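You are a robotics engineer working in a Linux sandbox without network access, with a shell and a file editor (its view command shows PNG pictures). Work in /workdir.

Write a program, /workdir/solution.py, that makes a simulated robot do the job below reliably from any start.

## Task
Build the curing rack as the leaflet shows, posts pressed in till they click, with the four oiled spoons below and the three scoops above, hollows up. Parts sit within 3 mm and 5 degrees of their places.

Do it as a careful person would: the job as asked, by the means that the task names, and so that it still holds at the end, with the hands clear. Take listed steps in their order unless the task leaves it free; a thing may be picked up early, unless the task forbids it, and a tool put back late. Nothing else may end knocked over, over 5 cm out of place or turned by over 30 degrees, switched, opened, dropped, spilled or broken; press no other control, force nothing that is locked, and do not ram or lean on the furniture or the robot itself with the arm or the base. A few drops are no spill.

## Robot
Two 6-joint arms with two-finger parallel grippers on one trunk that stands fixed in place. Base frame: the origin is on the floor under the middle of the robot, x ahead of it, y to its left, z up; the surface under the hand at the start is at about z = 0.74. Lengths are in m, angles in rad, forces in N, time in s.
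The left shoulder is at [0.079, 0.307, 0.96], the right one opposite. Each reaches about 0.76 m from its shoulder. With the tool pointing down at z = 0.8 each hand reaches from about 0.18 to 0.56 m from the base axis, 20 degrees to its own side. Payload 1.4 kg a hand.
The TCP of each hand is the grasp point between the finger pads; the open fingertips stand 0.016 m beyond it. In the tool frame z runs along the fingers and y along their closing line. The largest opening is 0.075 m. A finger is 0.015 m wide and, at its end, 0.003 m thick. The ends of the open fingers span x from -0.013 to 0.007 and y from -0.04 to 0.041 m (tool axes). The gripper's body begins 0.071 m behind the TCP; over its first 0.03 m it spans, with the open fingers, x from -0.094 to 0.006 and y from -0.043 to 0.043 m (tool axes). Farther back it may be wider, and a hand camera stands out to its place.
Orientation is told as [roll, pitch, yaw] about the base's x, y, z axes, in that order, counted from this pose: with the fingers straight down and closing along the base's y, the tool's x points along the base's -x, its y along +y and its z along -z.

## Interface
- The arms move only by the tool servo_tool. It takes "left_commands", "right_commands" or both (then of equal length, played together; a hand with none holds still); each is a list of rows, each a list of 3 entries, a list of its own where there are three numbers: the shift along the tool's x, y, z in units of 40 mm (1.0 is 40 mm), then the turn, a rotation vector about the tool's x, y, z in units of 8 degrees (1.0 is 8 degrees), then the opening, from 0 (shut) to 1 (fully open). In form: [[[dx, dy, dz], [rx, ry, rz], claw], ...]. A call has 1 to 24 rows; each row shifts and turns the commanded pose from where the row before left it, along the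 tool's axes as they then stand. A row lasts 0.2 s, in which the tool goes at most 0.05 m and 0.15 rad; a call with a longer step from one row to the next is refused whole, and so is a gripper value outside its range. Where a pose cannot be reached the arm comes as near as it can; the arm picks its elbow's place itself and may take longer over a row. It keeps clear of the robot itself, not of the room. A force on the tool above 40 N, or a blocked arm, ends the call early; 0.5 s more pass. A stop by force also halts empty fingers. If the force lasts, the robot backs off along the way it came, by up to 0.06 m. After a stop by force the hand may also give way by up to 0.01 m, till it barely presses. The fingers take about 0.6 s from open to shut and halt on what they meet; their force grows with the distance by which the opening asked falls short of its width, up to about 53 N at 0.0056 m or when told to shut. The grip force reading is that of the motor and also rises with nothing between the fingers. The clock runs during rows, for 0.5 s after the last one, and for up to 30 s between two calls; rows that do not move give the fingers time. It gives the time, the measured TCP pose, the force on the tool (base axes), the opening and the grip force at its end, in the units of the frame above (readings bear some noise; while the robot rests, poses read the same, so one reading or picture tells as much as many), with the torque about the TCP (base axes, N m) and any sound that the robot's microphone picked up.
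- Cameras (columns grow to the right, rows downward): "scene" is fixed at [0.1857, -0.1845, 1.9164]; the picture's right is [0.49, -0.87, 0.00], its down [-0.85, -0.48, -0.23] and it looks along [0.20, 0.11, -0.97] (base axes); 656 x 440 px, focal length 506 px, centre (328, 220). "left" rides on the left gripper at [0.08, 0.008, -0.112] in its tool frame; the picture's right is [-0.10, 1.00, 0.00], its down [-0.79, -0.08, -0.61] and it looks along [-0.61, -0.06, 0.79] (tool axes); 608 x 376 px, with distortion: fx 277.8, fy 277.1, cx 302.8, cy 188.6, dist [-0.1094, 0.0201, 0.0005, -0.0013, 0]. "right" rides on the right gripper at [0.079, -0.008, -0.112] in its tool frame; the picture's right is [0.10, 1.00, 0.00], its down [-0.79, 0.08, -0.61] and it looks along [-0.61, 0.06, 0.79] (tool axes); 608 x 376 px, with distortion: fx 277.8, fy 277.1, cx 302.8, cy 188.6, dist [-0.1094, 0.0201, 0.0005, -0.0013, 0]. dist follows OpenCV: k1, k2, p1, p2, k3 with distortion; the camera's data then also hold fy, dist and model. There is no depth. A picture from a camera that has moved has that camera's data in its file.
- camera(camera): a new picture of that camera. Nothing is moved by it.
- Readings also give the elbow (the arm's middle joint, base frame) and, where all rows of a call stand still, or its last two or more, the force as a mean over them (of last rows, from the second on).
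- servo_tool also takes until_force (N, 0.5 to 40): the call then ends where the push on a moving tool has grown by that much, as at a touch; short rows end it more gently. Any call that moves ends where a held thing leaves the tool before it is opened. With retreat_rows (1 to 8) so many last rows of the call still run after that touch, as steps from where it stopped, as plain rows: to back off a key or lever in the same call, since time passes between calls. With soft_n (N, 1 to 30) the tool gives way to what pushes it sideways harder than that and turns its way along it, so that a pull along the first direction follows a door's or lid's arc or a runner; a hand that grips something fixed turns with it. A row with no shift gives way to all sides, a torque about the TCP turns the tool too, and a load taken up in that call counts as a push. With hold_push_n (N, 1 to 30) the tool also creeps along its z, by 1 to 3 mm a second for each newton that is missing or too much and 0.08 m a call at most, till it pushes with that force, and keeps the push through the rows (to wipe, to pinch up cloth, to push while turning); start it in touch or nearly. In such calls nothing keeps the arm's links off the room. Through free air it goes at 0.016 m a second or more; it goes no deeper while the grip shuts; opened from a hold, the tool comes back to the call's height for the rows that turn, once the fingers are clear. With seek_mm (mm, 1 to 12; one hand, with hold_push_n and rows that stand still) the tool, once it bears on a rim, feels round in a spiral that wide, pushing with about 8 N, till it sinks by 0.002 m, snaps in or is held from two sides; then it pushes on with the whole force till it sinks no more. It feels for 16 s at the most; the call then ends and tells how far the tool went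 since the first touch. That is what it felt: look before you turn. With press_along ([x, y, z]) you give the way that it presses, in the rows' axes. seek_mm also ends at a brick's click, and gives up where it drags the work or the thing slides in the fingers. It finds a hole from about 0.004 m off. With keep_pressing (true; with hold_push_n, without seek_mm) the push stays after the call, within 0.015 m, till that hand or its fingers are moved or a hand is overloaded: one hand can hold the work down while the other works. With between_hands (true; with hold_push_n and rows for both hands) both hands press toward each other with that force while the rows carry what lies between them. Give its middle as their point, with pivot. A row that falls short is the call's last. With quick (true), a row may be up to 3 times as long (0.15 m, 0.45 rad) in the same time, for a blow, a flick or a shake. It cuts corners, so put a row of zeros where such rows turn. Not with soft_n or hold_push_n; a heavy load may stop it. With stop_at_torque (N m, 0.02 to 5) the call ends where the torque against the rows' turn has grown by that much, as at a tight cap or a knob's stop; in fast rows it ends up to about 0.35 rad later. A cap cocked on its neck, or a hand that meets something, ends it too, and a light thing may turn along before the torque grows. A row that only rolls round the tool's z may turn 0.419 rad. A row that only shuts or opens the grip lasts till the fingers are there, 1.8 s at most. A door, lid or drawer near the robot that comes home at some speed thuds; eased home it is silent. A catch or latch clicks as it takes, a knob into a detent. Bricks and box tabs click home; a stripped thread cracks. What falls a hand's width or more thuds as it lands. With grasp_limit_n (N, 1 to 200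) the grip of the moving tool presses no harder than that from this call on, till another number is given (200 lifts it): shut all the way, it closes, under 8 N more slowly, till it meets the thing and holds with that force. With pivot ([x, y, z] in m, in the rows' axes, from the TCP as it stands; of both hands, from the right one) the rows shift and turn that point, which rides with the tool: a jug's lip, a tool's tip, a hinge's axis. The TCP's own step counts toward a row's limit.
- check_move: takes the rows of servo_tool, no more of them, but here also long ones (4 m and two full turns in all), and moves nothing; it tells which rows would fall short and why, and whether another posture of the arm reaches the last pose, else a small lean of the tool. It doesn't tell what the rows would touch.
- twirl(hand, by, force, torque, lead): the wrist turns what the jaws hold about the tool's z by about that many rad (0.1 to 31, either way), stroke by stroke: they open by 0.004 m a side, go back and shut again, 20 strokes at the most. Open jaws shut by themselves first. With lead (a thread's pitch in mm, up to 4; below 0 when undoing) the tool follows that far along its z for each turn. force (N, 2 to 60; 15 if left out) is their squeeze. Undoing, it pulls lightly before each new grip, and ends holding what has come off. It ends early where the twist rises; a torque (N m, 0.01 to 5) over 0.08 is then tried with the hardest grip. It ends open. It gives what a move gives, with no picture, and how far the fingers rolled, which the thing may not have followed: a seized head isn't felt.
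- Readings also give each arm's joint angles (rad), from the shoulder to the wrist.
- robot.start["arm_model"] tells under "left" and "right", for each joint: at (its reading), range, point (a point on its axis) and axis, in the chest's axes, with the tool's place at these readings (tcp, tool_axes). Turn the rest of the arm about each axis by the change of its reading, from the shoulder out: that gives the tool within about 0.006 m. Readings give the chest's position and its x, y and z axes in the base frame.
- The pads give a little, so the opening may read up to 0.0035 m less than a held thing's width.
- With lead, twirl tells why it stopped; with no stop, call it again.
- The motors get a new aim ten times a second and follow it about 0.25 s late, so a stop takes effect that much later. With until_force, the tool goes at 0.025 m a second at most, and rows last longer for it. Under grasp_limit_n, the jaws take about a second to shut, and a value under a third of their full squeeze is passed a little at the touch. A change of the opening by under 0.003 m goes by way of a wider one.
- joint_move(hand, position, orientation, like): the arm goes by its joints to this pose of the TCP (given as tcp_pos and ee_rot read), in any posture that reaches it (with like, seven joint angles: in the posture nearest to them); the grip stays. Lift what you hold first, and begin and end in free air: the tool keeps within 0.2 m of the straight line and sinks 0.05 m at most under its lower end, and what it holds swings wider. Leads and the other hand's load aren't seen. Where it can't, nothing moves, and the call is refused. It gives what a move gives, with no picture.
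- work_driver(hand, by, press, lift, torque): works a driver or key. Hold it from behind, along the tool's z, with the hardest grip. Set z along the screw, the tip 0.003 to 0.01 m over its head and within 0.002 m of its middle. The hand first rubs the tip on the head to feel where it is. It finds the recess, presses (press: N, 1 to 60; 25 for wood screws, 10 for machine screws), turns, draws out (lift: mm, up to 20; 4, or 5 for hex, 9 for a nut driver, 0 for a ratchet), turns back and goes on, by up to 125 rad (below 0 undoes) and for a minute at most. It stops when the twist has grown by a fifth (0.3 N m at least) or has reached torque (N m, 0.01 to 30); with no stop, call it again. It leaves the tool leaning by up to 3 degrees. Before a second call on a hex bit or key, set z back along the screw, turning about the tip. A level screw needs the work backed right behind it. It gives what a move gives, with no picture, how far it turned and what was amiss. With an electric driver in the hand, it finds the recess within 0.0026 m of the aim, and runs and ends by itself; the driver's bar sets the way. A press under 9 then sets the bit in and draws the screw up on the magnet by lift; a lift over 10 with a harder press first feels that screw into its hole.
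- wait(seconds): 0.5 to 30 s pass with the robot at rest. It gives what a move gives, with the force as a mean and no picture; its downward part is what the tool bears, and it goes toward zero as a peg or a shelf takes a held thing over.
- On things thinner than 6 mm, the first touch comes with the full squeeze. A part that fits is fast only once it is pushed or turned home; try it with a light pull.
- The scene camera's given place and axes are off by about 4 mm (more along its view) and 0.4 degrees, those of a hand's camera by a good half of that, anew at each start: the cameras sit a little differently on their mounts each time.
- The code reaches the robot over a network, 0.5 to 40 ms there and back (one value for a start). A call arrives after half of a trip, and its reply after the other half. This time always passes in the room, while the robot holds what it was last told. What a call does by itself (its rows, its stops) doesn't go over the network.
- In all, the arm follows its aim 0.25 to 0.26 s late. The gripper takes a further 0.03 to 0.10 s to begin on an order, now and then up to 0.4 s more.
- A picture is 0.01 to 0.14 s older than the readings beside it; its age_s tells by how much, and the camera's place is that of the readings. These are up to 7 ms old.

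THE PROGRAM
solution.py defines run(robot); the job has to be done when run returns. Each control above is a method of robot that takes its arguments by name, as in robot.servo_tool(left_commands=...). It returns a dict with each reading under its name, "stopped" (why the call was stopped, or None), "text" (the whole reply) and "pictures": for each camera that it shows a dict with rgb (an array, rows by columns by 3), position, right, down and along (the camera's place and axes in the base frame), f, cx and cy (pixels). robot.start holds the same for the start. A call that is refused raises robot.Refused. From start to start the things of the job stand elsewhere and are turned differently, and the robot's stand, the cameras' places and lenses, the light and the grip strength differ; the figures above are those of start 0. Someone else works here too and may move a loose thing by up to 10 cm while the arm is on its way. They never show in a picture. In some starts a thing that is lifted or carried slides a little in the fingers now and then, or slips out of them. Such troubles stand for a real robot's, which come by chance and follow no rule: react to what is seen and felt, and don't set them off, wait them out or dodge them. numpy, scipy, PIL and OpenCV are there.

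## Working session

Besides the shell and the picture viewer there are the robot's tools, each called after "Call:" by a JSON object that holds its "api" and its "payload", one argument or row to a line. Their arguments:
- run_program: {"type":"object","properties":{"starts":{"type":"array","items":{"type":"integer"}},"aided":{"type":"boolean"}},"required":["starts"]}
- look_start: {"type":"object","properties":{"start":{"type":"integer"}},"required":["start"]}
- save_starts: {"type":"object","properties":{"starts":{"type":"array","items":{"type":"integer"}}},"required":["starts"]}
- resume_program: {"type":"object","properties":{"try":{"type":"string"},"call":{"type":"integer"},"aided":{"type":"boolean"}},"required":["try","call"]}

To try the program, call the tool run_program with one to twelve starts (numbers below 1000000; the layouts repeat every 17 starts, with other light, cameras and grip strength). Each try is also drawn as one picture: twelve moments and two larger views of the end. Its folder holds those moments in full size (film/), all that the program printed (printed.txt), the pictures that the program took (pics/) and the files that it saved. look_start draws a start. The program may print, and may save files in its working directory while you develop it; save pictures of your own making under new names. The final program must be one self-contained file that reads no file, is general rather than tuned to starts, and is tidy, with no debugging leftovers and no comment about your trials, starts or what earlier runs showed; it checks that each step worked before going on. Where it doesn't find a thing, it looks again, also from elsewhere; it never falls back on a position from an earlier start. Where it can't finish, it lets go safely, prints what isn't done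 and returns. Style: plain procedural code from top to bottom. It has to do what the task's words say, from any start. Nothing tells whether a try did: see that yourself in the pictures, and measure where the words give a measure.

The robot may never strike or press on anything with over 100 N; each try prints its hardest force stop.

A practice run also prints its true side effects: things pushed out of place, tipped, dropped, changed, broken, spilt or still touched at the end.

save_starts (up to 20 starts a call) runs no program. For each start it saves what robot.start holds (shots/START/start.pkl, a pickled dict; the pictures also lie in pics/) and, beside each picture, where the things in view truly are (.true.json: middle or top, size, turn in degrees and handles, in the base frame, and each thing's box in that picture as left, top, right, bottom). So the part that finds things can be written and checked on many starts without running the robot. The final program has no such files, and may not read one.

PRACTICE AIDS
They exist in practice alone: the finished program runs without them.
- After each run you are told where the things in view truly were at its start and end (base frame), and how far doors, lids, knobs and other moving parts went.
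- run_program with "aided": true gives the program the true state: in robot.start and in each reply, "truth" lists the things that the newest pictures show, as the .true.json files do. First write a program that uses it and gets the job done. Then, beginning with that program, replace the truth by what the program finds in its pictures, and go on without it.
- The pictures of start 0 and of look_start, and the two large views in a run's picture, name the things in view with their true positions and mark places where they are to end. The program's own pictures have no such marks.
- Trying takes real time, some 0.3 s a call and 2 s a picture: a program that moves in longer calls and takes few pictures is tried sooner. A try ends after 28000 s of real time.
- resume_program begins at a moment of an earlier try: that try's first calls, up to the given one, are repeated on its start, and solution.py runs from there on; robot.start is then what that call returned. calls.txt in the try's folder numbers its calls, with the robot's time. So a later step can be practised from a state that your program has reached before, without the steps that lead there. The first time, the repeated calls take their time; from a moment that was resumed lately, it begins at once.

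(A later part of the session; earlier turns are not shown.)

```bash
cd /workdir; cat src/80_* src/90_*; cat dev/hook.py
```

```text
# ---------------------------------------------------------------- handling parts

HOVER = 4.0


def squared(kind, pose, pinch):
    """The pose in the tool that a thing takes as the fingers shut on it at pinch (in its own axes)."""
    if kind in ("post", "spacer"):
        pose = pose @ turn(2, np.arctan2(-pose[1, 0], pose[1, 1]))
    across = pose[:3, 1] * np.sign(pose[1, 1])
    axis = np.cross(across, [0, 1, 0])
    point = apply(pose, pinch[None])[0]
    turned = motion(np.r_[0, 0, 0, unit(axis) * np.arcsin(min(length(axis), 1))])
    return shift(point[0], 0, point[2]) @ turned @ shift(*-point) @ pose


def holds(state, hand):
    """Whether the hand still has its load; if not, the load counts as lost."""
    tool = state["tools"][hand]
    if tool["held"] and tool["opening"] < 4:
        forget(state, tool["held"])
        tool["held"] = None
    return tool["held"] is not None


def rise(state, hand, least):
    """Goes straight up out of a contact by at least so much, and on till the hand and its load are clear."""
    tool = state["tools"][hand]
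    start = tool["pose"]
    column = straight(tool, start, shift(z=130) @ start)
    heights = joint_frames(true_base(tool), column)[-1][:, 2, 3] - start[2, 3]
    clear = (heights >= least) & (margins(state, tool, column) > 9)
    height = heights[clear.argmax()] if clear.any() else min(heights[-1], least + 60)
    slide(state, hand, shift(z=3) @ start, 8, False)
    slide(state, hand, shift(z=height) @ start, 12, False)


def pick(state, choice):
    """Picks a thing up. Tells whether the hand holds it."""
    hand, thing = choice["hand"], choice["thing"]
    tool, kind, planned = state["tools"][hand], thing["kind"], world_pose(thing)
    carved = kind in ("spoon", "scoop")

    def grasp(height):
        return shift(z=height) @ world_pose(thing) @ choice["grip"]

    def still_there():
        look(state, hand, [thing])
        change = twist_of(inverse(planned @ choice["grip"]) @ grasp(0))
        return is_among(thing, state["things"]) and length(change / np.repeat([6, 12 * DEG], 3)) < 1

    top = apply(planned, SHAPES[kind]["corners"])[:, 2].max()
    height = min(top + 30 - grasp(0)[2, 3], 60)
    if not travel(state, hand, grasp(height), choice["opening"]) or not still_there():
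        return False
    slide(state, hand, grasp(height - 5))
    reply = slide(state, hand, grasp(0), until_force=24)
    if not reply["stopped"] and still_there() and length(miss(tool, grasp(0))) < 6:
        settle(state, hand, grasp(0), 1.3, 1.5)
        set_claw(state, hand, 0)
        if tool["opening"] > 4 and abs(tool["opening"] - choice["width"]) < 6:
            pose = squared(kind, inverse(tool["pose"]) @ world_pose(thing), choice["pinch"])
            set_pose(state, thing, tool["pose"] @ pose, tool, GRIP_SIGMA, tool["pose"])
            if carved or choice["skewed"]:
                loosen(state, thing, np.array([0.5, 0.5, 1.5, 6 * DEG, 2 * DEG, 2 * DEG]) if carved else GRIP_SIGMA)
            tool["held"], thing["fast"] = thing, False
        else:
            set_claw(state, hand, choice["opening"])
            allow_for_a_move(state, thing)
    rise(state, hand, 30 if tool["held"] else height)
    if holds(state, hand):
        look(state, hand, [thing])
    return holds(state, hand)


def carry_pose(tool, goal, height):
    """The tool pose that has the load so high over a goal."""
    return shift(z=height) @ goal_pose(goal) @ inverse(tool["held"]["pose"])


def height_over(thing, goal):
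    """How high a thing is over a goal; for a comb, at its higher end."""
    ends = np.array([[-122, 0, 0], [122, 0, 0]]) * (thing["kind"] in COMBS)
    return apply(world_pose(thing), ends)[:, 2].max() - goal_pose(goal)[2, 3]


def line_up(state, hand, goal):
    """Looks and corrects till the load hangs just over the place where it engages. Tells whether it does."""
    tool = state["tools"][hand]
    within = {"post": 0.7, "spacer": 1.3}.get(goal["kind"], 1.0) if goal["parent"] else 3.0
    for attempt in range(4):
        if not holds(state, hand):
            return False
        look(state, hand, [tool["held"], state["board"]])
        pose = carry_pose(tool, goal, goal["entry"] + HOVER)
        if state["board"].get("adrift") or reach_for(tool, pose)[1] < 0.02 or length(miss(tool, pose)[:2]) > 25:
            return False
        if attempt and aligned(tool, pose, 1.3 * within, 0.8):
            break
        settle(state, hand, pose, within)
    return holds(state, hand)


def feel(state, hand, goal):
    """How high the load is over a goal while it may be bearing on something, which bends the arm."""
    tool = state["tools"][hand]
    unsettle(state, tool, size=4)
    look(state, hand, [tool["held"], state["board"]])
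    return height_over(tool["held"], goal)


def engage(state, hand, goal):
    """Gets a post into its hole, or a comb or spacer onto the posts. Tells whether it is in."""
    tool = state["tools"][hand]
    thing, entry = tool["held"], goal["entry"]
    depth, enough = {"post": (8, 2.5), "spacer": (11, 5)}.get(goal["kind"], (14, 6))
    for attempt in range(8):
        offset = state["random"].normal(0, 1.2 * (attempt > 1), 2)
        aimed = dict(goal, pose=shift(*offset) @ goal["pose"])
        if not line_up(state, hand, aimed):
            return False
        snaps = state["snaps"]
        slide(state, hand, carry_pose(tool, aimed, entry - depth), 4, lean=2.0)
        if not holds(state, hand):
            return False
        if state["snaps"] > snaps or feel(state, hand, goal) < entry - enough:
            unsettle(state, tool)
            return True
        if thing["kind"] == "post":
            allow_for_a_move(state, thing, 0.3)
            touch(state, thing, world_pose(thing)[:3, 3], BOARD_TOP)
            look(state, hand)
        unsettle(state, tool)
        slide(state, hand, carry_pose(tool, aimed, entry + 12), 8, False)
        allow_for_a_move(state, thing, 0.15)
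    return False


def press(state, hand, goal):
    """Pushes the post in the hand home with growing force, keeping it upright. Tells whether it clicked."""
    tool, snaps = state["tools"][hand], state["snaps"]
    for forces in ((7, 11, 15, 19, 23), (14, 21, 27, 33)):
        angles = reach_for(tool, carry_pose(tool, goal, POST_TRAVEL - 1))[0]
        give = levers(joint_frames(true_base(tool), angles), goal_pose(goal)[:3, 3])[:, 2] / STIFFNESS
        for force in forces:
            reply = drive(state, hand, [angles - force * give], 10, False)
            if state["snaps"] > snaps or reply["stopped"]:
                break
        if not holds(state, hand):
            break
        drive(state, hand, [reach_for(tool, carry_pose(tool, goal, 0))[0]], 10, False)
        if state["snaps"] > snaps or feel(state, hand, goal) > goal["entry"] - 2.5:
            break
    tool["aim"] = tool["pose"]
    return state["snaps"] > snaps


def put(state, hand, goal):
    """Sets the thing in the hand down at a goal and lets go. Tells whether it did."""
    tool, snaps = state["tools"][hand], state["snaps"]
    thing, entry = tool["held"], goal["entry"]
    is_post = thing["kind"] == "post" and goal["threaded"]
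    if not travel(state, hand, carry_pose(tool, goal, entry + 14)) or not holds(state, hand):
        return False
    if not (engage if goal["threaded"] else line_up)(state, hand, goal):
        return False
    if goal["threaded"]:
        slide(state, hand, carry_pose(tool, goal, POST_TRAVEL * is_post), 8, False, **({} if is_post else dict(until_force=24)))
    else:
        slide(state, hand, carry_pose(tool, goal, 0), 4, lean=1.5)
    if holds(state, hand) and goal.get("press") and state["snaps"] == snaps:
        press(state, hand, goal)
    if not holds(state, hand):
        return False
    clicked = is_post and state["snaps"] > snaps
    if not clicked:
        height = feel(state, hand, goal)
        if height > (entry - 2.5 if is_post else 5 if goal["threaded"] else 9):
            unsettle(state, tool)
            rise(state, hand, 20)
            return False
    pose = shift(z=POST_TRAVEL * (is_post and not clicked)) @ goal_pose(goal)
    if not goal["threaded"]:
        pose[:2, 3] = world_pose(thing)[:2, 3]
    unsettle(state, tool)
    set_claw(state, hand, tool["opening"] + 10)
    tool["held"], thing["fast"] = None, clicked
    set_pose(state, thing, pose, goal["parent"], np.repeat([0.3, 0.5 * DEG] if clicked else [1.2, 2 * DEG], 3))
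    if goal["parent"]:
        loosen(state, state["board"], NUDGE_SIGMA / 4)
    rise(state, hand, 35)
    look(state, hand, [thing, state["board"]])
    return True


def deliver(state, hand, goal):
    """Takes the thing in the hand to its goal, or to a stopover if this grip won't do."""
    tool = state["tools"][hand]
    thing, reluctance = tool["held"], 0
    for _ in range(6):
        if state["board"].get("adrift"):
            look_for(state, None)
        if not holds(state, hand):
            return
        grip, place = inverse(thing["pose"])[None], goal
        costs = put_costs(state, hand, thing, goal, grip, 4)[0]
        if costs.min() + reluctance > REGRIP_COST + 8:
            cost, _, _, spot = plan_stopover(state, thing, goal, [(hand, grip, np.zeros(1))])
            if cost + REGRIP_COST < costs.min() + reluctance:
                place, costs = spot, put_costs(state, hand, thing, spot, grip, 4)[0]
        if costs.min() == np.inf:
            break
        costs += state["random"].uniform(0, min(reluctance, 4), len(costs))
        if put(state, hand, dict(place, pose=place["pose"] @ GRIPS[thing["kind"]]["spins"][costs.argmin()])):
            return
        reluctance += 12
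    set_aside(state, hand)


def set_aside(state, hand):
    """Puts the load down on any free spot of the table."""
    tool = state["tools"][hand]
    for _ in range(3):
        if not holds(state, hand):
            return
        thing = tool["held"]
        spots = table_spots(state, thing)
        spots = [spots[i] for i in state["random"].permutation(len(spots))[:60]]
        costs = [put_costs(state, hand, thing, spot, inverse(thing["pose"])[None], 4)[0] for spot in spots]
        if spots and np.min(costs) < np.inf:
            i, spin = np.unravel_index(np.argmin(costs), np.shape(costs))
            put(state, hand, dict(spots[i], pose=spots[i]["pose"] @ GRIPS[thing["kind"]]["spins"][spin]))
    if holds(state, hand):
        slide(state, hand, shift(z=-lowest_point(thing["kind"], world_pose(thing))[2]) @ tool["pose"], until_force=18)
        set_claw(state, hand, tool["opening"] + 15)
        forget(state, thing)
        tool["held"] = None
        rise(state, hand, 60)


# ---------------------------------------------------------------- the job

def misplacement(thing, goal):
    """How far a thing is from sitting at a goal: the distance of its middle, and the angle in degrees."""
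    shape, offsets = SHAPES[goal["kind"]], inverse(goal_pose(goal) @ GRIPS[goal["kind"]]["spins"]) @ world_pose(thing)
    angles = Rotation.from_matrix(offsets[:, :3, :3]).magnitude()
    offset, middle = offsets[angles.argmin()], (shape["low"] + shape["high"]) / 2
    angle = np.arccos(min(offset[2, 2], 1)) if goal["kind"] in ("post", "spacer") else angles.min()
    return length(apply(offset, middle[None])[0] - middle), angle / DEG


def is_done(state, goal):
    """Whether a part sits at a goal. Parts on the posts cannot be off by a little, so they get more leeway."""
    thing = occupant(state, goal, 15)
    if thing is None or goal["kind"] == "post":
        return bool(thing and thing["fast"])
    distance, angle = misplacement(thing, goal)
    limits = np.array([4.5, 9] if goal["threaded"] else [2.1, 4.2]) * (1 + 0.15 * thing["failures"])
    return distance < limits[0] and angle < limits[1]


def do_step(state, goals):
    """Puts the parts of one step of the leaflet in place and checks them. Tells whether they all sit well."""
    kind = goals[0]["kind"]
    for _ in range(3 * len(goals) + 6):
        if state["lost"] or state["board"].get("adrift") or kind in missing(state):
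            look_for(state, kind)
        if all(is_done(state, goal) for goal in goals):
            parts = [occupant(state, goal, 15) for goal in goals]
            look_at(state, np.mean([middle_of(part) for part in parts], 0), 1 if goals[0]["threaded"] else 2, focus=parts)
        waiting = [goal for goal in goals if not is_done(state, goal)]
        if not waiting:
            for part in parts:
                part["fast"] = goals[0]["threaded"]
            return True
        waiting.sort(key=lambda goal: kind == "post" or occupant(state, goal, 15) is None)
        settled = [occupant(state, goal, 15) for goal in goals if is_done(state, goal)]
        things = [thing for thing in things_of(state, kind) if not is_among(thing, settled)]
        if occupant(state, waiting[0], 15):
            things = [occupant(state, waiting[0], 15)]
            things[0]["failures"] += 1
        choice = plan_fetch(state, things, waiting) if things else None
        if choice is None:
            for thing in things[:2]:
                look_at(state, middle_of(thing), 2, 200, [thing])
        elif pick(state, choice):
            deliver(state, choice["hand"], waiting[0])
        else:
            choice["thing"]["failures"] += 1
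    return False


def run(robot):
    state = new_state(robot)
    steps = job_steps(state["board"])
    for hand, tool in state["tools"].items():
        drive(state, hand, [reach_for(tool, PARK[hand])[0]], 45)
    views = survey(state)
    if not take_stock(state, views):
        views = survey(state)
        if not take_stock(state, views):
            print("Nothing is done: the board was not found.")
            return
    if missing(state):
        find_parts(state, views, True)
    map_obstacles(state, views)
    take_readings(state, state["reply"])
    for goals in steps:
        if not do_step(state, goals):
            break
    for hand in SIDE:
        travel(state, hand, PARK[hand])
    undone = [goal["kind"] for goals in steps for goal in goals if not is_done(state, goal)]
    print("Not in place: " + ", ".join(undone) + "." if undone else "The rack is built.")


# ---- development only
import pickle as _pk, time as _tm, sys as _sys, os as _os, traceback as _tb
np.set_printoptions(precision=1, suppress=True, linewidth=200)
_N = dict(calls=0, looks=0, f=None, t=0)
def _say(*a): print(f"[{_N['calls']} {_N['t']:.0f}s]", *a, file=_N['f'], flush=True)
class _Rec:
    def __init__(s, r):
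        s.r = r; s.start = r.start; s.Refused = r.Refused; s.f = open('log.pkl', 'wb'); s.put('start', {}, r.start)
    def put(s, name, kw, rep):
        rep = dict(rep); rep.pop('text', None) if name == 'camera' else None
        rep['pictures'] = {c: dict(p, rgb=cv2.imencode('.png', p['rgb'], [cv2.IMWRITE_PNG_COMPRESSION, 1])[1]) for c, p in rep.get('pictures', {}).items()}
        _pk.dump((name, kw, rep), s.f); s.f.flush()
    def __getattr__(s, name):
        def f(**kw):
            rep = getattr(s.r, name)(**kw); s.put(name, kw, rep); _N['calls'] += 1; _N['t'] = rep.get('time', _N['t'])
            if rep.get('stopped'): _say('   STOPPED', rep['stopped'])
            if rep.get('heard'): _say('   HEARD', rep['heard'])
            for l in rep.get('text', '').split('\n'):
                if 'short' in l.lower(): _say('   TEXT', l[:200])
            return rep
        return f
def _dump(state, fn, *more):
    _pk.dump((dict(state, robot=None, reply={k: v for k, v in state['reply'].items() if k != 'pictures'}, **({} if fn.startswith('ck') else dict(field=None, table=None, heights=None))),) + more, open(fn, 'wb'))
def _tw(P): t = twist_of(P); return np.r_[t[:3], t[3:] / DEG]
def _wrap(name):
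    def deco(g):
        f = globals()[name]; globals()[name] = lambda *a, **k: g(f, *a, **k)
    return deco
@_wrap('look')
def _(f, state, hand, focus=()):
    before = [(t, t['pose']) for t in focus]; tp = state['tools'][hand]['pose']; _N['looks'] += 1
    _dump(state, f"lk/{_N['calls'] + 1}.pkl", hand, list(focus))
    v = f(state, hand, focus)
    _say('  look', hand, 'tool', _tw(inverse(tp) @ state['tools'][hand]['pose']), *[f"{t['kind']} {_tw(inverse(p) @ t['pose'])}" for t, p in before])
    im = cv2.resize(v['rgb'].clip(0, 255).astype('u1')[:, :, ::-1], None, fx=1.5, fy=1.5, interpolation=cv2.INTER_CUBIC)
    sc = stage(state, v); cam = world_pose(state['tools'][hand]['camera'])
    for i in range(len(sc)):
        e = outline(sc, i, v, cam, 120)
        if e is not None:
            pl, w = edge_peaks(v, e, 3)
            for p, k in zip(e['pixels'], (w * np.exp(-.5 * (pl / .8) ** 2)).max(1)):
                cv2.circle(im, tuple(int(x) for x in np.round(((p + .5) * 1.5 - .5) * 8)), 6, (255, 80, 0) if k > .4 else (0, 0, 255), -1, cv2.LINE_AA, 3)
    cv2.imwrite(f"lk/{_N['calls']}.jpg", im)
    return v
@_wrap('forget')
def _(f, state, thing): _say('  FORGET', thing['kind'], world_pose(thing)[:3, 3]); return f(state, thing)
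@_wrap('slide')
def _(f, state, hand, pose, *a, **k):
    r = f(state, hand, pose, *a, **k); T = state['tools'][hand]
    _say('    slide', pose[:3, 3], 'err', T['pose'][:3, 3] - pose[:3, 3], _tw(inverse(pose) @ T['pose'])[3:], 'F', np.array(r[hand + '_wrist_force'])); return r
@_wrap('travel')
def _(f, state, hand, pose, *a):
    r = f(state, hand, pose, *a); _say('  travel', hand, pose[:3, 3], r, 'err', state['tools'][hand]['pose'][:3, 3] - pose[:3, 3]); return r
@_wrap('set_claw')
def _(f, state, hand, opening, **k):
    r = f(state, hand, opening, **k); _say('    claw', round(opening, 1), '->', round(state['tools'][hand]['opening'], 1)); return r
@_wrap('plan_fetch')
def _(f, state, things, goals):
    _dump(state, f"ck{_N['calls']}.pkl"); r = f(state, things, goals)
    if r is None: _say('PLAN NONE', goals[0]['kind'])
    else:
        P = world_pose(r['thing']) @ r['grip']
        _say('PLAN', goals[0]['kind'], goals[0]['pose'][:3, 3], r['hand'], 'at', P[:3, 3], f"tilt {np.arccos(-P[2, 2]) / DEG:.0f} pinch {r['pinch']} w {r['width']:.1f} cost {r['cost']:.1f}", 'direct' * r['direct'], 'skewed' * r['skewed'])
    return r
@_wrap('press')
def _(f, state, hand, goal):
    d = globals()['drive']; T = state['tools'][hand]; p0 = goal_pose(goal)
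    def dd(*a, **k):
        r = d(*a, **k); _say('    press', _tw(inverse(p0) @ world_pose(T['held'])), 'F', np.array(r[hand + '_wrist_force'])); return r
    globals()['drive'] = dd
    try: return f(state, hand, goal)
    finally: globals()['drive'] = d
@_wrap('feel')
def _(f, state, hand, goal):
    r = f(state, hand, goal); _say(f'   feel {r:.1f} of {goal["entry"]}', _tw(inverse(goal_pose(goal)) @ world_pose(state['tools'][hand]['held']))); return r
@_wrap('put')
def _(f, state, hand, goal):
    t = state['tools'][hand]['held']; r = f(state, hand, goal)
    _say(' put', r, goal['kind'], 'board' if goal['parent'] else 'table', goal['pose'][:3, 3], 'off', np.array(misplacement(t, goal)), 'fast' * t['fast']); return r
@_wrap('do_step')
def _(f, state, goals):
    r = f(state, goals); _say('STEP', goals[0]['kind'], r, *[np.array(misplacement(occupant(state, g, 15), g)) for g in goals if occupant(state, g, 15)]); return r
@_wrap('identify')
def _(f, state, views):
    m = missing(state); f(state, views); _say('IDENTIFY', len(views), m, '->', missing(state))
@_wrap('map_obstacles')
def _(f, state, views):
    f(state, views); _say('SURVEY missing', missing(state))
for _n in ('pick', 'engage', 'line_up', 'set_aside'):
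    @_wrap(_n)
    def _(f, *a, _n=_n):
        r = f(*a); _say(' ' + _n, r); return r
_run = run
def run(robot):
    cv2.setNumThreads(1); _os.makedirs('lk', exist_ok=True); _N['f'] = open('trace.txt', 'w')
    try: _run(_Rec(robot))
    except Exception: _say(_tb.format_exc()); print(_tb.format_exc()[-600:])
    print('cpu', round(_tm.process_time()), 'calls', _N['calls'], 'looks', _N['looks'])
```

```bash
cd /workdir; ls runs; ls runs/010_start55 | head -30; cat dev/ov.py dev/tr.py dev/lk.py dev/jl.py dev/mock.py dev/m2.py; nproc; free -g
```

```text
002_start1
003_start1
004_start1
004_start18
005_start1
005_start10
005_start18
005_start3
006_start34
006_start35
006_start36
006_start37
006_start38
006_start39
006_start40
006_start41
006_start42
007_start43
007_start44
007_start45
007_start46
007_start47
007_start48
007_start49
007_start50
008_start1
008_start3
009_start3
010_start52
010_start53
010_start54
010_start55
010_start56
010_start57
010_start60
010_start61
011_start1
calls.txt
ck115.pkl
ck157.pkl
ck203.pkl
ck247.pkl
ck283.pkl
ck308.pkl
ck331.pkl
ck36.pkl
ck362.pkl
ck390.pkl
ck420.pkl
ck450.pkl
ck473.pkl
ck499.pkl
ck526.pkl
ck553.pkl
ck671.pkl
ck735.pkl
ck797.pkl
ck82.pkl
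ck861.pkl
ck931.pkl
film
film.png
lk
log.pkl
pics
printed.txt
solution.py
import sys,re
for run in sys.argv[1:]:
    out=[]
    for l in open(f'/workdir/runs/{run}/trace.txt'):
        m=re.match(r'\[(\d+) (\d+)s\] (.*)',l)
        if not m: out.append(l.strip()[:150]); continue
        n,t,s=m.groups(); s=s.strip(); w=s.split()
        if w[0]=='PLAN': out.append(f"| {n} "+(s if w[1]=='NONE' else ''.join(x[:3] for x in s[5:s.index('[')].split())+(':l' if ' left ' in s else ':r')+re.search(r'tilt (\d+)',s)[1]+('' if 'direct' in s else '>')+('s' if 'skewed' in s else '')))
        elif w[0] in('pick','line_up','engage') and w[1]=='False': out.append('!'+w[0])
        elif w[0]=='travel' and 'False' in s: out.append('!travel')
        elif w[0]=='put': out.append('!put' if w[1]=='False' else re.sub(r'\s+',' ',s[s.index('off')+4:]).replace('[ ','[').replace(' fast','F').replace('. ',' '))
        elif w[0]=='feel': out.append('f'+w[1])
        elif w[0]=='FORGET': out.append(f'FORGET@{n}:'+w[1])
        elif w[0]=='IDENTIFY': out.append('ID'+w[1]+s[s.index('->'):].replace("'",''))
        elif w[0]=='STOPPED': out.append(f'STOP@{n}')
        elif w[0]=='HEARD': out.append(w[1])
        elif w[0]=='set_aside': out.append('ASIDE')
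        elif w[0]=='SURVEY': out.append(s)
        elif w[0]=='STEP': out.append('\n' if 'True' in s else 'FAILED\n')
    print('==',run,' '.join(out))
import sys,re
from dv import *
run,a,b=sys.argv[1],int(sys.argv[2]),int(sys.argv[3]); names=sys.argv[4:]
T={}
if names:
  for i,(n,kw,r) in enumerate(readlog(run)):
    if i>b: break
    if i>=a: T[i]=' '.join(f"<{t['centre'][0]*1000:.0f} {t['centre'][1]*1000:.0f} {t['centre'][2]*1000-740:.0f} y{t['yaw']:.0f} t{t['tilt']}>" for nm in names for t in r.get('truth',[]) if t['name']==nm)
last=None
for l in open(f'/workdir/runs/{run}/trace.txt'):
    m=re.match(r'\[(\d+) (\d+)s\] (.*)',l)
    if m and a<=int(m[1])<=b:
        s=re.sub(r'\s+',' ',m[3]).replace('[ ','[').replace(' ]',']').replace('-0. ','0 ').replace('. ',' ').replace('-0.]','0]').replace('.]',']').replace('[0 0 0 0 0 0]','0')
        t=T.get(int(m[1]),''); print(m[1],s[:170],t if t!=last else ''); last=t
import sys,cv2; from mont import mont
run=sys.argv[1]; ns=sys.argv[2:]
ims=[cv2.imread(f'../runs/{run}/lk/{n}.jpg') for n in ns]
mont(ims,2 if len(ns)<5 else 3,'../v/a.png',ns,1 if len(ns)<5 else .66)
from dv import *
def joints(run,upto=1e9):
    out=[]
    for i,(n,kw,r) in enumerate(readlog(run)):
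        if i>upto: break
        if n=='start':
            chest=np.array(r['chest position'])*1000-[0,0,740]; base={h:shift(*chest+[60,300*s,0]) for h,s in SIDE.items()}; cmd={h:read_pose(r,h) for h in SIDE}; q={h:joint_angles(base[h],cmd[h])[0] for h in SIDE}
        elif n=='servo_tool':
            for h in SIDE:
                rows=kw.get(h+'_commands')
                if rows:
                    c0=joint_angles(base[h],cmd[h])[0]; path=[]
                    for d,w,c in rows: cmd[h]=cmd[h]@motion(np.r_[np.array(d)*40,np.array(w)*8*DEG]); path.append(cmd[h])
                    P=read_pose(r,h); q1=joint_angles(base[h],P)[0]
                    out.append(dict(n=i,hand=h,c0=c0,c1=joint_angles(base[h],cmd[h])[0],q0=q[h],q1=q1,rows=len(rows),w=r[h+'_gripper_width']*1000,claw=rows[-1][2],F=np.array(r[h+'_wrist_force']),M=np.array(r[h+'_ft_torque']),stopped=bool(r['stopped']),t=r['time'],path=joint_angles(base[h],np.array(path))[0],z=P[2,3]))
                    if r['stopped']: cmd[h]=P
            for h in SIDE: q[h]=joint_angles(base[h],read_pose(r,h))[0]
    return out
def torques(o):
    fr=joint_frames(np.eye(4),o['q1']); return levers(fr,fr[-1][:3,3])@o['F']/1000+np.array([f[:3,a] for f,a in zip(fr,JOINT_AXES)])@o['M']
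if __name__=='__main__':
    a,b=int(sys.argv[2]),int(sys.argv[3])
    for o in joints(sys.argv[1],b):
        if o['n']>=a: print(o['n'],o['rows'],'dc',(o['c1']-o['c0'])/DEG,'dq',(o['q1']-o['q0'])/DEG,'lag',(o['c1']-o['q1'])/DEG)
    print(joint_loads(o['q1']),o['q1'])
from dv import *
class Fake:
    def __init__(s,state):
        s.st=state; s.p={h:joint_frames(T['base'],T['angles'])[-1] for h,T in state['tools'].items()}; s.w=dict(left=75,right=75); s.t=0; s.width=12
    def reply(s):
        r=dict(stopped=None,text='click',time=s.t)
        for h,P in s.p.items():
            r[h+'_tcp_pos']=(P[:3,3]+[0,0,740])/1000; r[h+'_ee_rot']=Rotation.from_matrix((P@turn(1,np.pi))[:3,:3]).as_euler('xyz'); r[h+'_gripper_width']=s.w[h]/1000; r[h+'_wrist_force']=[0,0,0]
        return r
    def servo_tool(s,**k):
        for h in SIDE:
            for d,r,c in k.get(h+'_commands',[]):
                assert length(np.array(d))*40<50 and length(np.array(r))*8*DEG<.15,(d,r)
                s.p[h]=s.p[h]@motion(np.r_[np.array(d)*40,np.array(r)*8*DEG]); s.w[h]=c*75 if c else s.width; s.t+=.2
        s.t+=.5
        return s.reply()
def wrap(name):
    def deco(g):
        f=getattr(sol,name); setattr(sol,name,lambda *a,**k:g(f,*a,**k))
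    return deco
out=[]
sol.look=lambda *a,**k:None
sol.FRICTION_LAG*=0; sol.LAG_PER_LOAD*=0; sol.press=lambda state,*a:state.update(snaps=state['snaps']+1); sol.look_for=lambda *a:None
@wrap('plan_fetch')
def _(f,state,things,goals,*a):
    p=f(state,things,goals,*a)
    if p is None: out.append('FAIL'+goals[0]['kind']+str([centre(t)[:2].round().tolist() for t in things]))
    else: out.append(f"{p['thing']['kind'][:3]}:{p['hand'][0]}{p['cost']:.0f}{'s'*p['skewed']}{'>'*(not p['direct'])}"); state['robot'].width=p['width']
    return p
@wrap('plan_route')
def _(f,state,tool,pose):
    r=f(state,tool,pose)
    if r is None: out.append(f"NOROUTE{tool['hand'][0]}{tool['pose'][:3,3].round()}{pose[:3,3].round()}{len(ways_out(state,tool,tool['pose']))},{len(ways_out(state,tool,pose))}")
    return r
for n in ('pick','put'):
    @wrap(n)
    def _(f,*a,n=n):
        r=f(*a)
        if not r: out.append('!'+n)
        return r
def load(run):
    state,_=pickle.load(open(f'st_{run}.pkl','rb')); state['lost']=[]; state['snaps']=0; [t.update(failures=0,fast=False) for t in state['things'] if t['slot'] is not None]; state['field']=obstacle_field(state['heights'])
    for h,T in state['tools'].items():
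        set_posture(state,h,readings_for(T,reach_for(T,PARK[h])[0]),75); T.update(lead=np.zeros(6),command=joint_frames(T['base'],T['angles'])[-1])
    state['robot']=Fake(state); take_readings(state,state['robot'].reply()); return state
if __name__=='__main__':
  for run in sys.argv[1:]:
    state=load(run); out.clear(); t0=time.process_time(); all(sol.do_step(state,g) for g in job_steps(state['board']))
    print(run[-2:],f"{time.process_time()-t0:.0f}s sim {state['robot'].t:.0f}s",' '.join(out),flush=True)
from mock import *
@wrap('put')
def _(f,state,hand,goal):
    t=state['tools'][hand]['held']; p=world_pose(t); r=f(state,hand,goal); print('put',t['kind'],t['slot'].start,p[:3,3],round(yaw_of(p)),'->',goal_pose(goal)[:3,3],round(yaw_of(goal_pose(goal))),r,out[-1]); return r
@wrap('plan_stopover')
def _(f,*a):
    r=f(*a); print('   stopover',r[0]); return r
state=load(sys.argv[1]); S=job_steps(state['board'])
n=int(sys.argv[2])
for goals in S[:n]:
    for g,t in zip(goals,things_of(state,goals[0]['kind'])): set_pose(state,t,goal_pose(g),g['parent'],np.zeros(6)); t['fast']=True
sol.do_step(state,S[n])
2
               total        used        free      shared  buff/cache   available
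Mem:               3           0           3           0           0           3
Swap:              0           0           0
```

View /workdir/start0/pics/000_scene.png

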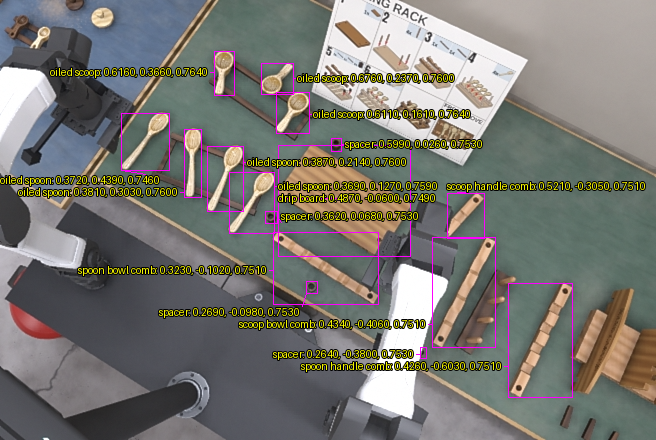

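```bash
cd /workdir/dev; for s in 52 54 60 61; do python3 ov.py 010_start$s; done
```

```text
== 010_start52 SURVEY missing [] | 36 pos:r40 f8.0 snap [0.4 0.4]F | 82 pos:r30 f8.6 snap [0.6 0.5]F | 123 pos:r10 f8.2 snap [0.4 0.3]F | 154 pos:r10 f6.0 snap [0.2 0.2]F 
 | 184 spobowcom:r20 f71.8 f-0.1 [0.6 0.2] 
 | 215 spohancom:r10 f75.2 f1.0 [1.1 0.2] 
 | 243 spo:l4> f1.2 [1.8 0.5] | 268 spo:r10 f0.3 [0.4 1 ] | 296 spo:l20 f0.5 [1 1.2] | 324 spo:l20 f0.2 [0.9 1.1] | 348 spo:l10 f1.0 [1.3 0.7] 
 | 375 spa:l0 f56.2 f1.2 [0.4 0.9] | 400 spa:l0 f54.5 f0.0 [0.8 1.1] | 425 spa:r10 f54.8 f-0.3 [0.7 1.8] | 451 spa:r0 f55.7 f2.6 [0.5 1.2] 
 | 479 scobowcom:r30 FORGET@482:scoop !pick ID3-> [] | 492 scobowcom:r30 f29.6 f1.1 [0.4 0.3] 
 | 527 scohancom:r10 f29.5 f6.3 !put f27.1 f0.8 [0.7 0.4] 
 | 589 sco:l30 f0.5 [1.3 1.4] | 620 sco:l25s f1.3 [3.7 1.5] | 657 sco:l20 f0.6 [1 0.7] | 680 sco:l25s f1.5 [1.4 1.6] 

== 010_start54 SURVEY missing [] | 36 pos:r30 f10.5 snap [0 0.]F | 80 pos:r20 f7.3 snap [0.5 0.4]F | 112 pos:r10 f7.9 snap [0.4 0.4]F | 137 pos:r10 f6.4 snap [0.4 0.4]F 
 | 168 spobowcom:r10 f74.6 f-0.2 [0.8 0.4] 
 | 209 spohancom:r0 f74.1 f0.1 [0.6 0.3] 
 | 239 spo:l17 f1.9 [1.1 0.6] | 266 spo:l20 f2.9 [1.5 1.2] | 289 spo:l20 f0.3 [1.2 0.7] | 315 spo:l10 f1.5 [1.8 0.6] 
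 | 353 spa:l10 f51.5 f-1.0 [1.5 0.6] | 378 spa:l0 f55.2 f0.7 [0.7 1 ] | 402 spa:r0 f53.4 f-1.4 [1.3 0.8] | 430 spa:r0 f54.9 f2.4 [0.8 0.6] 
 | 456 scobowcom:r20 f28.6 f4.0 [0.8 0.6] 
 | 492 scohancom:r0 f28.1 f0.6 [1.1 0.5] 
 | 521 sco:l30 f0.7 [2.1 1.1] | 549 sco:l30 f0.9 [1.5 1.1] | 578 sco:r20 f0.6 [1.5 1.6] | 603 sco:r20 f1.1 [1.2 1.1] | 630 sco:l10 f2.5 [2.9 1 ] | 658 sco:l29 f1.3 [1.9 1.1] | 695 sco:l10 f0.7 [2.5 0.5] 

== 010_start60 SURVEY missing [] | 36 pos:r20 f5.7 snap [0.6 0.6]F | 78 pos:r20 f8.5 snap [1.1 1 ]F | 105 pos:r10 f7.0 snap [0.3 0.3]F | 132 pos:r10 f7.5 snap [0.3 0.3]F 
 | 173 spobowcom:r10 f75.0 f-0.1 [0.8 0.8] 
 | 215 spohancom:r0 f72.6 f2.7 [0.4 0.4] 
 | 245 spo:l7 f1.7 [1.5 0.5] | 277 spo:l20 f1.2 [1.7 1.7] | 302 spo:l20 f0.1 [1.8 0.9] | 325 spo:l11 f2.0 [0.8 0.3] | 351 spo:l10 f1.8 [1.2 0.6] 
 | 379 spa:l10 f54.7 f0.2 [0.8 0.5] | 404 spa:r30 f55.5 f1.2 [0.5 2.1] | 430 spa:r10 !pick | 438 spa:r10 !pick | 446 spa:r10 !pick | 454 spa:r10 !pick | 462 spa:r0 f52.1 f-1.1 [1.7 1.1] | 486 spa:r20 f53.8 f-1.0 [1 1.9] 
 | 517 scobowcom:r20 FORGET@523:scoop !pick ID3-> [] | 535 scobowcom:r10 f31.7 f11.0 !put f24.1 f0.4 [1.1 0.5] 
 | 580 scohancom:r10s f24.1 f0.5 [1.1 0.4] 
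 | 610 sco:l34 f-0.1 [1.7 1.5] | 635 sco:l33 f-0.1 [0.8 1.3] | 659 sco:l16 f1.1 [1.2 1 ] | 695 sco:l30 f0.5 [2.5 2.5] | 718 sco:r29 f1.2 [1.5 0.8] 

== 010_start61 SURVEY missing [] | 36 pos:r50 f7.6 snap [0.1 0.1]F | 78 pos:r40 f7.8 snap [0.1 0.1]F | 123 pos:r20 f11.2 f8.6 snap [0.6 0.6]F | 188 pos:r10 f7.1 snap [0.4 0.4]F 
 | 216 spobowcom:l38 f74.6 f1.7 [0.6 0.2] 
 | 249 spohancom:r32s FORGET@254:spoon !pick ID3-> [] | 264 spohancom:r30 f77.6 f2.4 [0.9 0.4] 
 | 308 spo:l10 f1.5 [0.7 0.6] | 341 spo:l20 f0.4 [0.6 0.6] | 364 spo:l20 f1.3 [1.2 0.6] | 387 spo:l10 f1.2 [0.9 0.5] 
 | 417 spa:l0 f54.0 f-0.8 [0.8 1.2] | 443 spa:l0 f55.1 f1.1 [0.5 0.8] | 466 spa:r25 f53.6 f-0.9 [1.1 1.6] | 498 spa:r0 f54.0 f-0.4 [1 0.4] 
 | 528 scobowcom:r45 f27.2 f0.9 [1 0.2] 
 | 558 scohancom:r20 f28.3 f5.4 !put f26.5 f4.3 [1.5 0.3] 
 | 600 sco:l30 f2.1 [2.7 0.9] | 639 sco:l29 f0.4 [1.6 0.9] | 662 sco:l30 f1.5 [2.8 3.8] | 689 sco:l10 f3.4 [2.4 1.2] | 713 sco:l9 f2.3 [2 0.7] | 744 sco:l10 f0.8 [2.3 0.5] | 765 sco:l0 f1.0 [1.2 0.7] | 789 sco:r30 f0.9 [1.7 1.2] | 812 sco:r38 f0.9 [1.3 1 ] 
```

```bash
cd /workdir/dev; python3 tr.py 010_start55 450 500 | cut -c1-175; cat ../runs/010_start55/printed.txt | head -20
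```

```text
450  look left tool [0.3 0.9 0.1 -0.2 0 -0.2] spoon 0 spoon [0 0 0 0.1 0 0] spoon [0 -0.1 0 0.1 0 0] spoon [0.1 0 -0.4 0.4 -0.2 0] 
450 STEP spoon True [0.5 0.2] [1.7 0.5] [1.2 0.3] [0.8 0.2] 
450 PLAN spacer [-122 39 40] left at [270.7 37.9 19] tilt 12 pinch [0 0 14] w 24.0 cost 1.2 direct  
452  travel left [270.7 37.9 56.1] True err [-0.6 0.4 0.2] 
453  look left tool [-0.4 -0.3 0.2 0.1 -0.1 0] spacer [0 -0.1 0 0 0 0.2] 
454  slide [270.7 37.8 51.1] err [-0.6 1.3 0.1] [0.2 0.8 0.2] F [-4.5 5.1 2.4] 
455  slide [270.7 37.8 19] err [-0.4 0 -0.7] [0.1 -0.1 0.1] F [-0.3 1.1 3.5] 
456  look left tool [-0.4 -0.1 -0.2 0 -0.1 0] spacer [-0.1 0 0 -0.1 0 0] 
457  claw 0 -> 22.5 
458  slide [270.4 37.4 21.3] err [-0.1 -0.8 -0.9] [0 -0.3 -0.1] F [2.8 -4.3 -3.7] 
459  slide [270.4 37.4 52.5] err [-0.7 -0.4 -0.2] [0 -0.1 -0.2] F [1.4 0.2 -3.1] 
460  look left tool [0.6 0.2 0.3 0 0.2 -0.2] spacer [0.3 -0.1 0.4 0.7 0.3 0.2] 
460  pick True 
462  travel left [517.9 84 137] True err [-1.2 -0.5 -1.2] 
463  look left tool [0.6 0 -0.7 0 0.1 0.1] spacer [0.1 0 -0.4 0 -0.1 0] board [-0.1 0 0 0 0 0] 
464  slide [517.9 84 127.4] err [-0.3 -0.1 -0.2] [-0.3 0 -0.2] F [-2.5 0 1.9] 
465  look left tool [0.7 0.2 0.2 0 0 0.1] spacer [0.1 0 -0.4 -0.1 0.1 0] board [-0.1 0 0 0 0 0] 
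465  line_up True 
466  slide [518 83.9 112.7] err [0.3 0.7 -0.4] [-1.1 0 -0.3] F [-1.9 0.4 2.8] 
467  look left tool [1.4 0.2 -0.6 0.1 0.1 0.2] spacer [0.1 0 -0.2 -0.1 0 0] board 0 
467  feel 53.5 of 65 [0 0.1 53.5 1 0 0] 
467  engage True 
468  slide [518 83.9 58.9] err [-2.6 -0.5 -2.5] [-0.2 0.2 -0.2] F [8.1 -1.4 4.7] 
469  look left tool [-1.1 -0.8 -1.5 0.1 0.3 -0.2] spacer [0.1 0 0 -0.1 0.1 0] board [0.1 0 0 0 0 0] 
469  feel -1.4 of 65 [0.4 1.7 -1.4 0 0.6 0.4] 
470  claw 32.5 -> 32.7 
471  slide [515.7 83.7 60] err [-0.2 -0.4 -1.7] [0.1 0 -0.1] F [11.5 -2.7 -2.8] 
472  slide [515.7 83.7 125.4] err [-0.9 0.5 -0.8] [0.3 0 -0.3] F [-2.5 1.1 -3] 
473  look left tool [-0.3 0.2 0.3 -0.1 0 0] spacer [0 1.5 -0.1 -0.4 0.5 0.1] board [-0.2 0 0 0 0 0.1] 
473  put True spacer board [-122 39 40] off [1.6 0.6]  
473 PLAN spacer [-122 -39 40] left at [355.9 58.8 18.2] tilt 0 pinch [0 0 14] w 24.0 cost 0.7 direct  
475  travel left [355.9 58.8 55.8] True err [-0.1 -0.7 0.4] 
476  look left tool [0.6 0.7 -0.4 0 0.1 -0.3] spacer 0 
477  slide [355.9 58.9 50.8] err [-0.9 0.6 0] [-0.1 0.6 -0.3] F [-5.4 5.9 1.2] 
478  slide [355.9 58.9 18.2] err [1.5 -1.7 -1.2] [0 -0.3 -0.1] F [-2.2 3.8 2] 
479  look left tool [0.4 0.7 -0.1 -0.1 0.1 -0.1] spacer [-0.1 0 -0.1 -0.1 -0.1 0.1] 
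480  slide [355.8 58.9 18.1] err [0.9 -1 -1.1] [-0.3 -0.4 0.1] F [6.3 -4.3 -3.1] 
481  slide [355.8 58.9 18.1] err [-2 1 -0.8] [-0.2 0 0.1] F [5.4 -4.9 -3.6] 
482  slide [355.8 58.9 18.1] err [0.9 -0.3 0.3] [-0.2 -0.4 0] F [-1.4 2 -0.8] 
483  claw 0 -> 22.5 
484  slide [356.7 58.3 21.5] err [1 -0.3 -0.2] [0 0.1 -0.1] F [-0.8 0.5 -3.2] 
485  slide [356.7 58.3 52.7] err [0 0.3 -1] [0 -0.1 0.1] F [0.3 0.1 -3.7] 
486  look left tool [0.2 0.2 0.6 -0.1 0.1 0] spacer [0.7 -0.1 0.1 -0.1 -0.8 0] 
486  pick True 
488  travel left [440.3 74.4 137.7] True err [-0.2 -1.5 0.2] 
489  look left tool [-0.3 0.6 -0.4 -0.2 -0.1 -0.1] spacer [0.1 0 -0.1 0.1 0.1 0] board [0.2 -0.1 0 0 0 0] 
490  slide [440.3 74.3 127.8] err [0.1 -0.6 -0.4] [0.1 0.2 0.1] F [0.1 -0.5 1.9] 
491  look left tool [-0.1 -0.7 -0.1 0.1 0 0] spacer [0.1 0 0 0 0 0] board [0.1 0 0 0 0 0] 
491  line_up True 
492  slide [440.4 74.3 112.8] err [0.4 -0.9 -0.9] [1 0.9 0.1] F [-3.9 2.1 1.6] 
493  look left tool [-0.5 -0.6 -0.5 -0.1 0 0] spacer [0 0 -0.1 0 0 0] board [0.1 0 0 0 0 0] 
493  feel 53.2 of 65 [0.9 -0.4 53.2 -0.9 1 -0.2] 
493  engage True 
494  slide [440.5 74.2 58.9] err [-0.8 0.2 -2] [0.3 0.3 0.1] F [-0.7 -0.2 2.1] 
495  look left tool [-0.9 -0.2 -0.7 -0.1 0 0.1] spacer [0.1 0 0 0.1 0 -0.1] board 0 
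495  feel -1.3 of 65 [0.6 -1 -1.3 0 0.3 -0.3] 
496  claw 32.5 -> 32.5 
497  slide [439.5 74.4 59.3] err [-0.9 0.3 -2.2] [0.2 0.2 0] F [-2.3 0.9 1.5] 
498  slide [439.5 74.4 97.3] err [-1.6 -0.4 -1.3] [0.2 0.2 0.2] F [4 -1.7 -2.8] 
499  look left tool [0.3 0.4 1.1 0.1 0 -0.1] spacer [-0.3 -0.4 -0.4 0.5 0.8 -0.3] board [0 -0.4 0 0.1 0 0.1] 
499  put True spacer board [-122 -39 40] off [0.7 0.9]  
499 PLAN spacer [122 39 40] right at [344.2 -11.5 18.6] tilt 12 pinch [0 0 14] w 24.0 cost 1.4 direct  
Not in place: scoop bowl comb, scoop handle comb, scoop, scoop, scoop.
cpu 542 calls 1133 looks 306
```

```bash
cd /workdir/dev; python3 tr.py 010_start55 553 600 "scoop bowl comb" | cut -c1-200
```

```text
553  look right tool [-0.5 0.2 0.1 -0.1 -0.1 -0.1] spacer 0 spacer 0 spacer [0 0.1 0 0 0 0.1] spacer [-0.2 -0.2 -0.1 0 0.3 0] <450 -412 11 y1 t0>
553 STEP spacer True [1.6 0.9] [1.1 1.1] [1.9 1.2] [1.9 1.1] 
553 PLAN scoop bowl comb [0 39 66] right at [446.6 -417.7 18] tilt 12 pinch [0 0 9] w 22.0 cost 2.6 direct  
555  travel right [446.6 -417.7 52.2] True err [0.5 0.5 0.1] 
556  look right tool [-0.3 0.4 0.7 -0.1 0 0] scoop bowl comb [0 -0.1 0 0 0 0] 
557  slide [446.6 -417.8 47.2] err [2.7 -1.6 -1.5] [-0.2 -0.2 0.2] F [-10.5 3.5 0.8] 
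558  slide [446.6 -417.8 18] err [-1.2 0.7 -1.1] [-0.2 0.4 -0.1] F [-7.2 2.5 2.3] 
559  look right tool [-0.4 -0.7 -1 0 -0.2 0.2] scoop bowl comb [0.1 0.1 0 0 0 0] 
560  claw 0 -> 21.6 <450 -412 11 y1 t1>
561  slide [446.3 -417.2 20.7] err [-0.5 0.2 0.3] [0.1 0 -0.1] F [-1.3 0.5 -2.6] <449 -412 13 y1 t1>
562  slide [446.3 -417.2 51.9] err [0.8 0.5 -1.1] [0.2 0.3 -0.3] F [1.4 -0.4 -4.5] <450 -412 43 y1 t1>
563  look right tool [0.4 -0.9 0.9 0 0.1 0.2] scoop bowl comb [0 0 -0.1 0.1 -0.1 0] 
563  pick True 
565  travel right [528.5 -42.4 136.7] True err [0 0.5 2.3] <531 -33 133 y-84 t1>
566  look right tool [0.1 -0.5 0.3 0.1 0 0] scoop bowl comb [0.1 0 -0.1 0.1 -0.3 0] board [0.1 0.1 0 0.1 0 -0.1] 
567  slide [528.6 -42.5 126.8] err [0.4 0.9 1.3] [-0.2 -0.2 -0.1] F [0.6 0.1 -2.8] <531 -33 121 y-84 t0>
568  slide [528.6 -42.5 126.8] err [2.8 2.1 3.2] [-0.8 0 -0.2] F [0.5 0.3 1] <534 -32 124 y-85 t1>
569  slide [528.6 -42.5 126.8] err [-3.6 -1.2 -4.4] [0.7 -0.4 0.2] F [14.3 5.8 -0.4] <527 -35 115 y-85 t1>
570  slide [528.6 -42.5 126.8] err [1.2 -0.2 2.2] [-0.5 -0.1 0] F [-7 -1.4 -2.2] <533 -34 123 y-85 t1>
571  look right tool [0.1 -0.2 0.5 0.1 0 0] scoop bowl comb [0 0 -0.1 0 -0.1 0] board [0.1 0 0 0 0 0] 
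572  slide [528.5 -42.6 127] err [-1.9 -0.1 -3] [0.2 -0.4 0.1] F [10.6 2.7 -0.5] <530 -35 117 y-85 t0>
573  slide [528.5 -42.6 127] err [4.1 1.1 11.6] [-1.4 0 -0.2] F [-9.5 -2.1 -2.5] <535 -33 133 y-85 t2>
574  slide [528.5 -42.6 127] err [-2.3 0.1 -6.7] [0.7 -0.5 0.2] F [-10.7 -3.9 -1.7] <530 -35 115 y-85 t0>
575  slide [528.5 -42.6 127] err [-1.2 -0.4 2.5] [-0.1 -0.4 0.3] F [-0.7 -0.2 -3.3] <530 -35 123 y-85 t0>
576  look right tool [-0.5 -0.4 0.5 0.1 -0.1 0] scoop bowl comb [0 0 -0.1 0 0 0] board [-0.1 0 0 0 0 0] 
577  slide [528.6 -42.7 127.1] err [0.9 1.9 4.2] [-0.7 -0.3 -0.2] F [-8.8 -3.5 -2] <534 -33 126 y-85 t1>
578  slide [528.6 -42.7 127.1] err [1.2 0.2 1.2] [-0.3 -0.4 0.1] F [-13.1 -3.6 -2.6] <533 -34 123 y-85 t1>
579  slide [528.6 -42.7 127.1] err [-1.2 0.7 -0.5] [0.2 -0.5 0.1] F [9.3 3.2 -0.1] <531 -34 121 y-85 t0>
580  slide [528.6 -42.7 127.1] err [-1.1 -0.6 -3.3] [0.4 -0.6 0.2] F [3.7 1.3 1.7] <531 -35 118 y-85 t0>
581  look right tool [0.1 0.1 -0.4 0 0 0] scoop bowl comb [0 0 -0.1 0 -0.1 0] board 0 
582  slide [528.6 -42.7 127.1] err [0.8 1.3 2.5] [-0.3 -0.4 0] F [12.2 4.3 -0.2] <533 -34 123 y-85 t1>
583  slide [528.6 -42.7 127.1] err [-3.3 -1.2 -6.4] [0.9 -0.8 0.4] F [11.7 5 2.9] <528 -36 114 y-85 t1>
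584  slide [528.6 -42.7 127.1] err [3.6 2.3 8.5] [-1.2 -0.2 -0.1] F [-5.4 -2.4 -2.9] <536 -33 129 y-85 t1>
585  slide [528.6 -42.7 127.1] err [-1.6 -1.5 -5] [0.5 -0.8 0.4] F [0 2 1.3] <530 -35 116 y-85 t0>
585  line_up True 
586  slide [528.6 -42.7 109.1] err [-1.3 -0.1 4] [1.1 -0.8 0.4] F [-5.6 -2.7 4] <531 -35 108 y-85 t4>
587  look right tool [-0.2 -0.1 -1 0 0 0.1] scoop bowl comb [0.1 0 -0.1 0 -0.3 0.1] board 0 
587  feel 32.8 of 39 [0.7 -1.4 30.2 -1.1 -1.1 -0.2] 
587  engage True 
588  slide [528.6 -42.7 84.2] err [0.4 7 17.3] [-0.6 2.8 -0.3] F [4.7 1.4 13.5] <532 -27 96 y-85 t9>
589  look right tool [0.1 0.4 -2.8 0 0.5 0.4] scoop bowl comb [2.8 0.1 -1.9 0.2 -12.4 0.2] board [0 0.1 0 0 0 0] 
589  feel 37.6 of 39 [-4.6 1.6 18.2 0.7 -9.1 -0.2] 
590  slide [528.9 -35.7 104.5] err [1 0.9 2.2] [-0.2 0.2 -0.3] F [2.4 1.1 -3] <533 -27 97 y-84 t9>
591  slide [528.9 -35.7 156.2] err [3 -6.1 -7.7] [-0.4 -2.3 0.1] F [-13.7 -4.5 -8.6] <534 -34 139 y-85 t12>
591  put False scoop bowl comb board [0 39 66] off [62.3 11.9]  
594  travel right [306 -96.1 33.6] False err [-14.7 4.5 14.1] <293 -87 47 y72 t15>
594  put False scoop bowl comb table [305 -100 0] off [32.4 3.9]  
596  travel right [306 -96.1 33.6] False err [-6 -7.7 9.5] <302 -99 47 y75 t15>
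596  put False scoop bowl comb table [305 -100 0] off [25.9 3.1]  
598  STOPPED stopped in row 5 (right hand): the force on the tool passed its limit at 42 N (the readings are from after the stop); the commanded pose is now the measured one <302 -99 47 y74 t15>
598  travel right [306 -96.1 33.6] False err [-6.5 -5.8 16.3] 
598  put False scoop bowl comb table [305 -100 0] off [31.8 2.8]  
600  travel right [306 -96.1 33.6] False err [-7.4 -7.5 12.3] <302 -100 47 y74 t15>
600  put False scoop bowl comb table [305 -100 0] off [28.8 3.3]  
```

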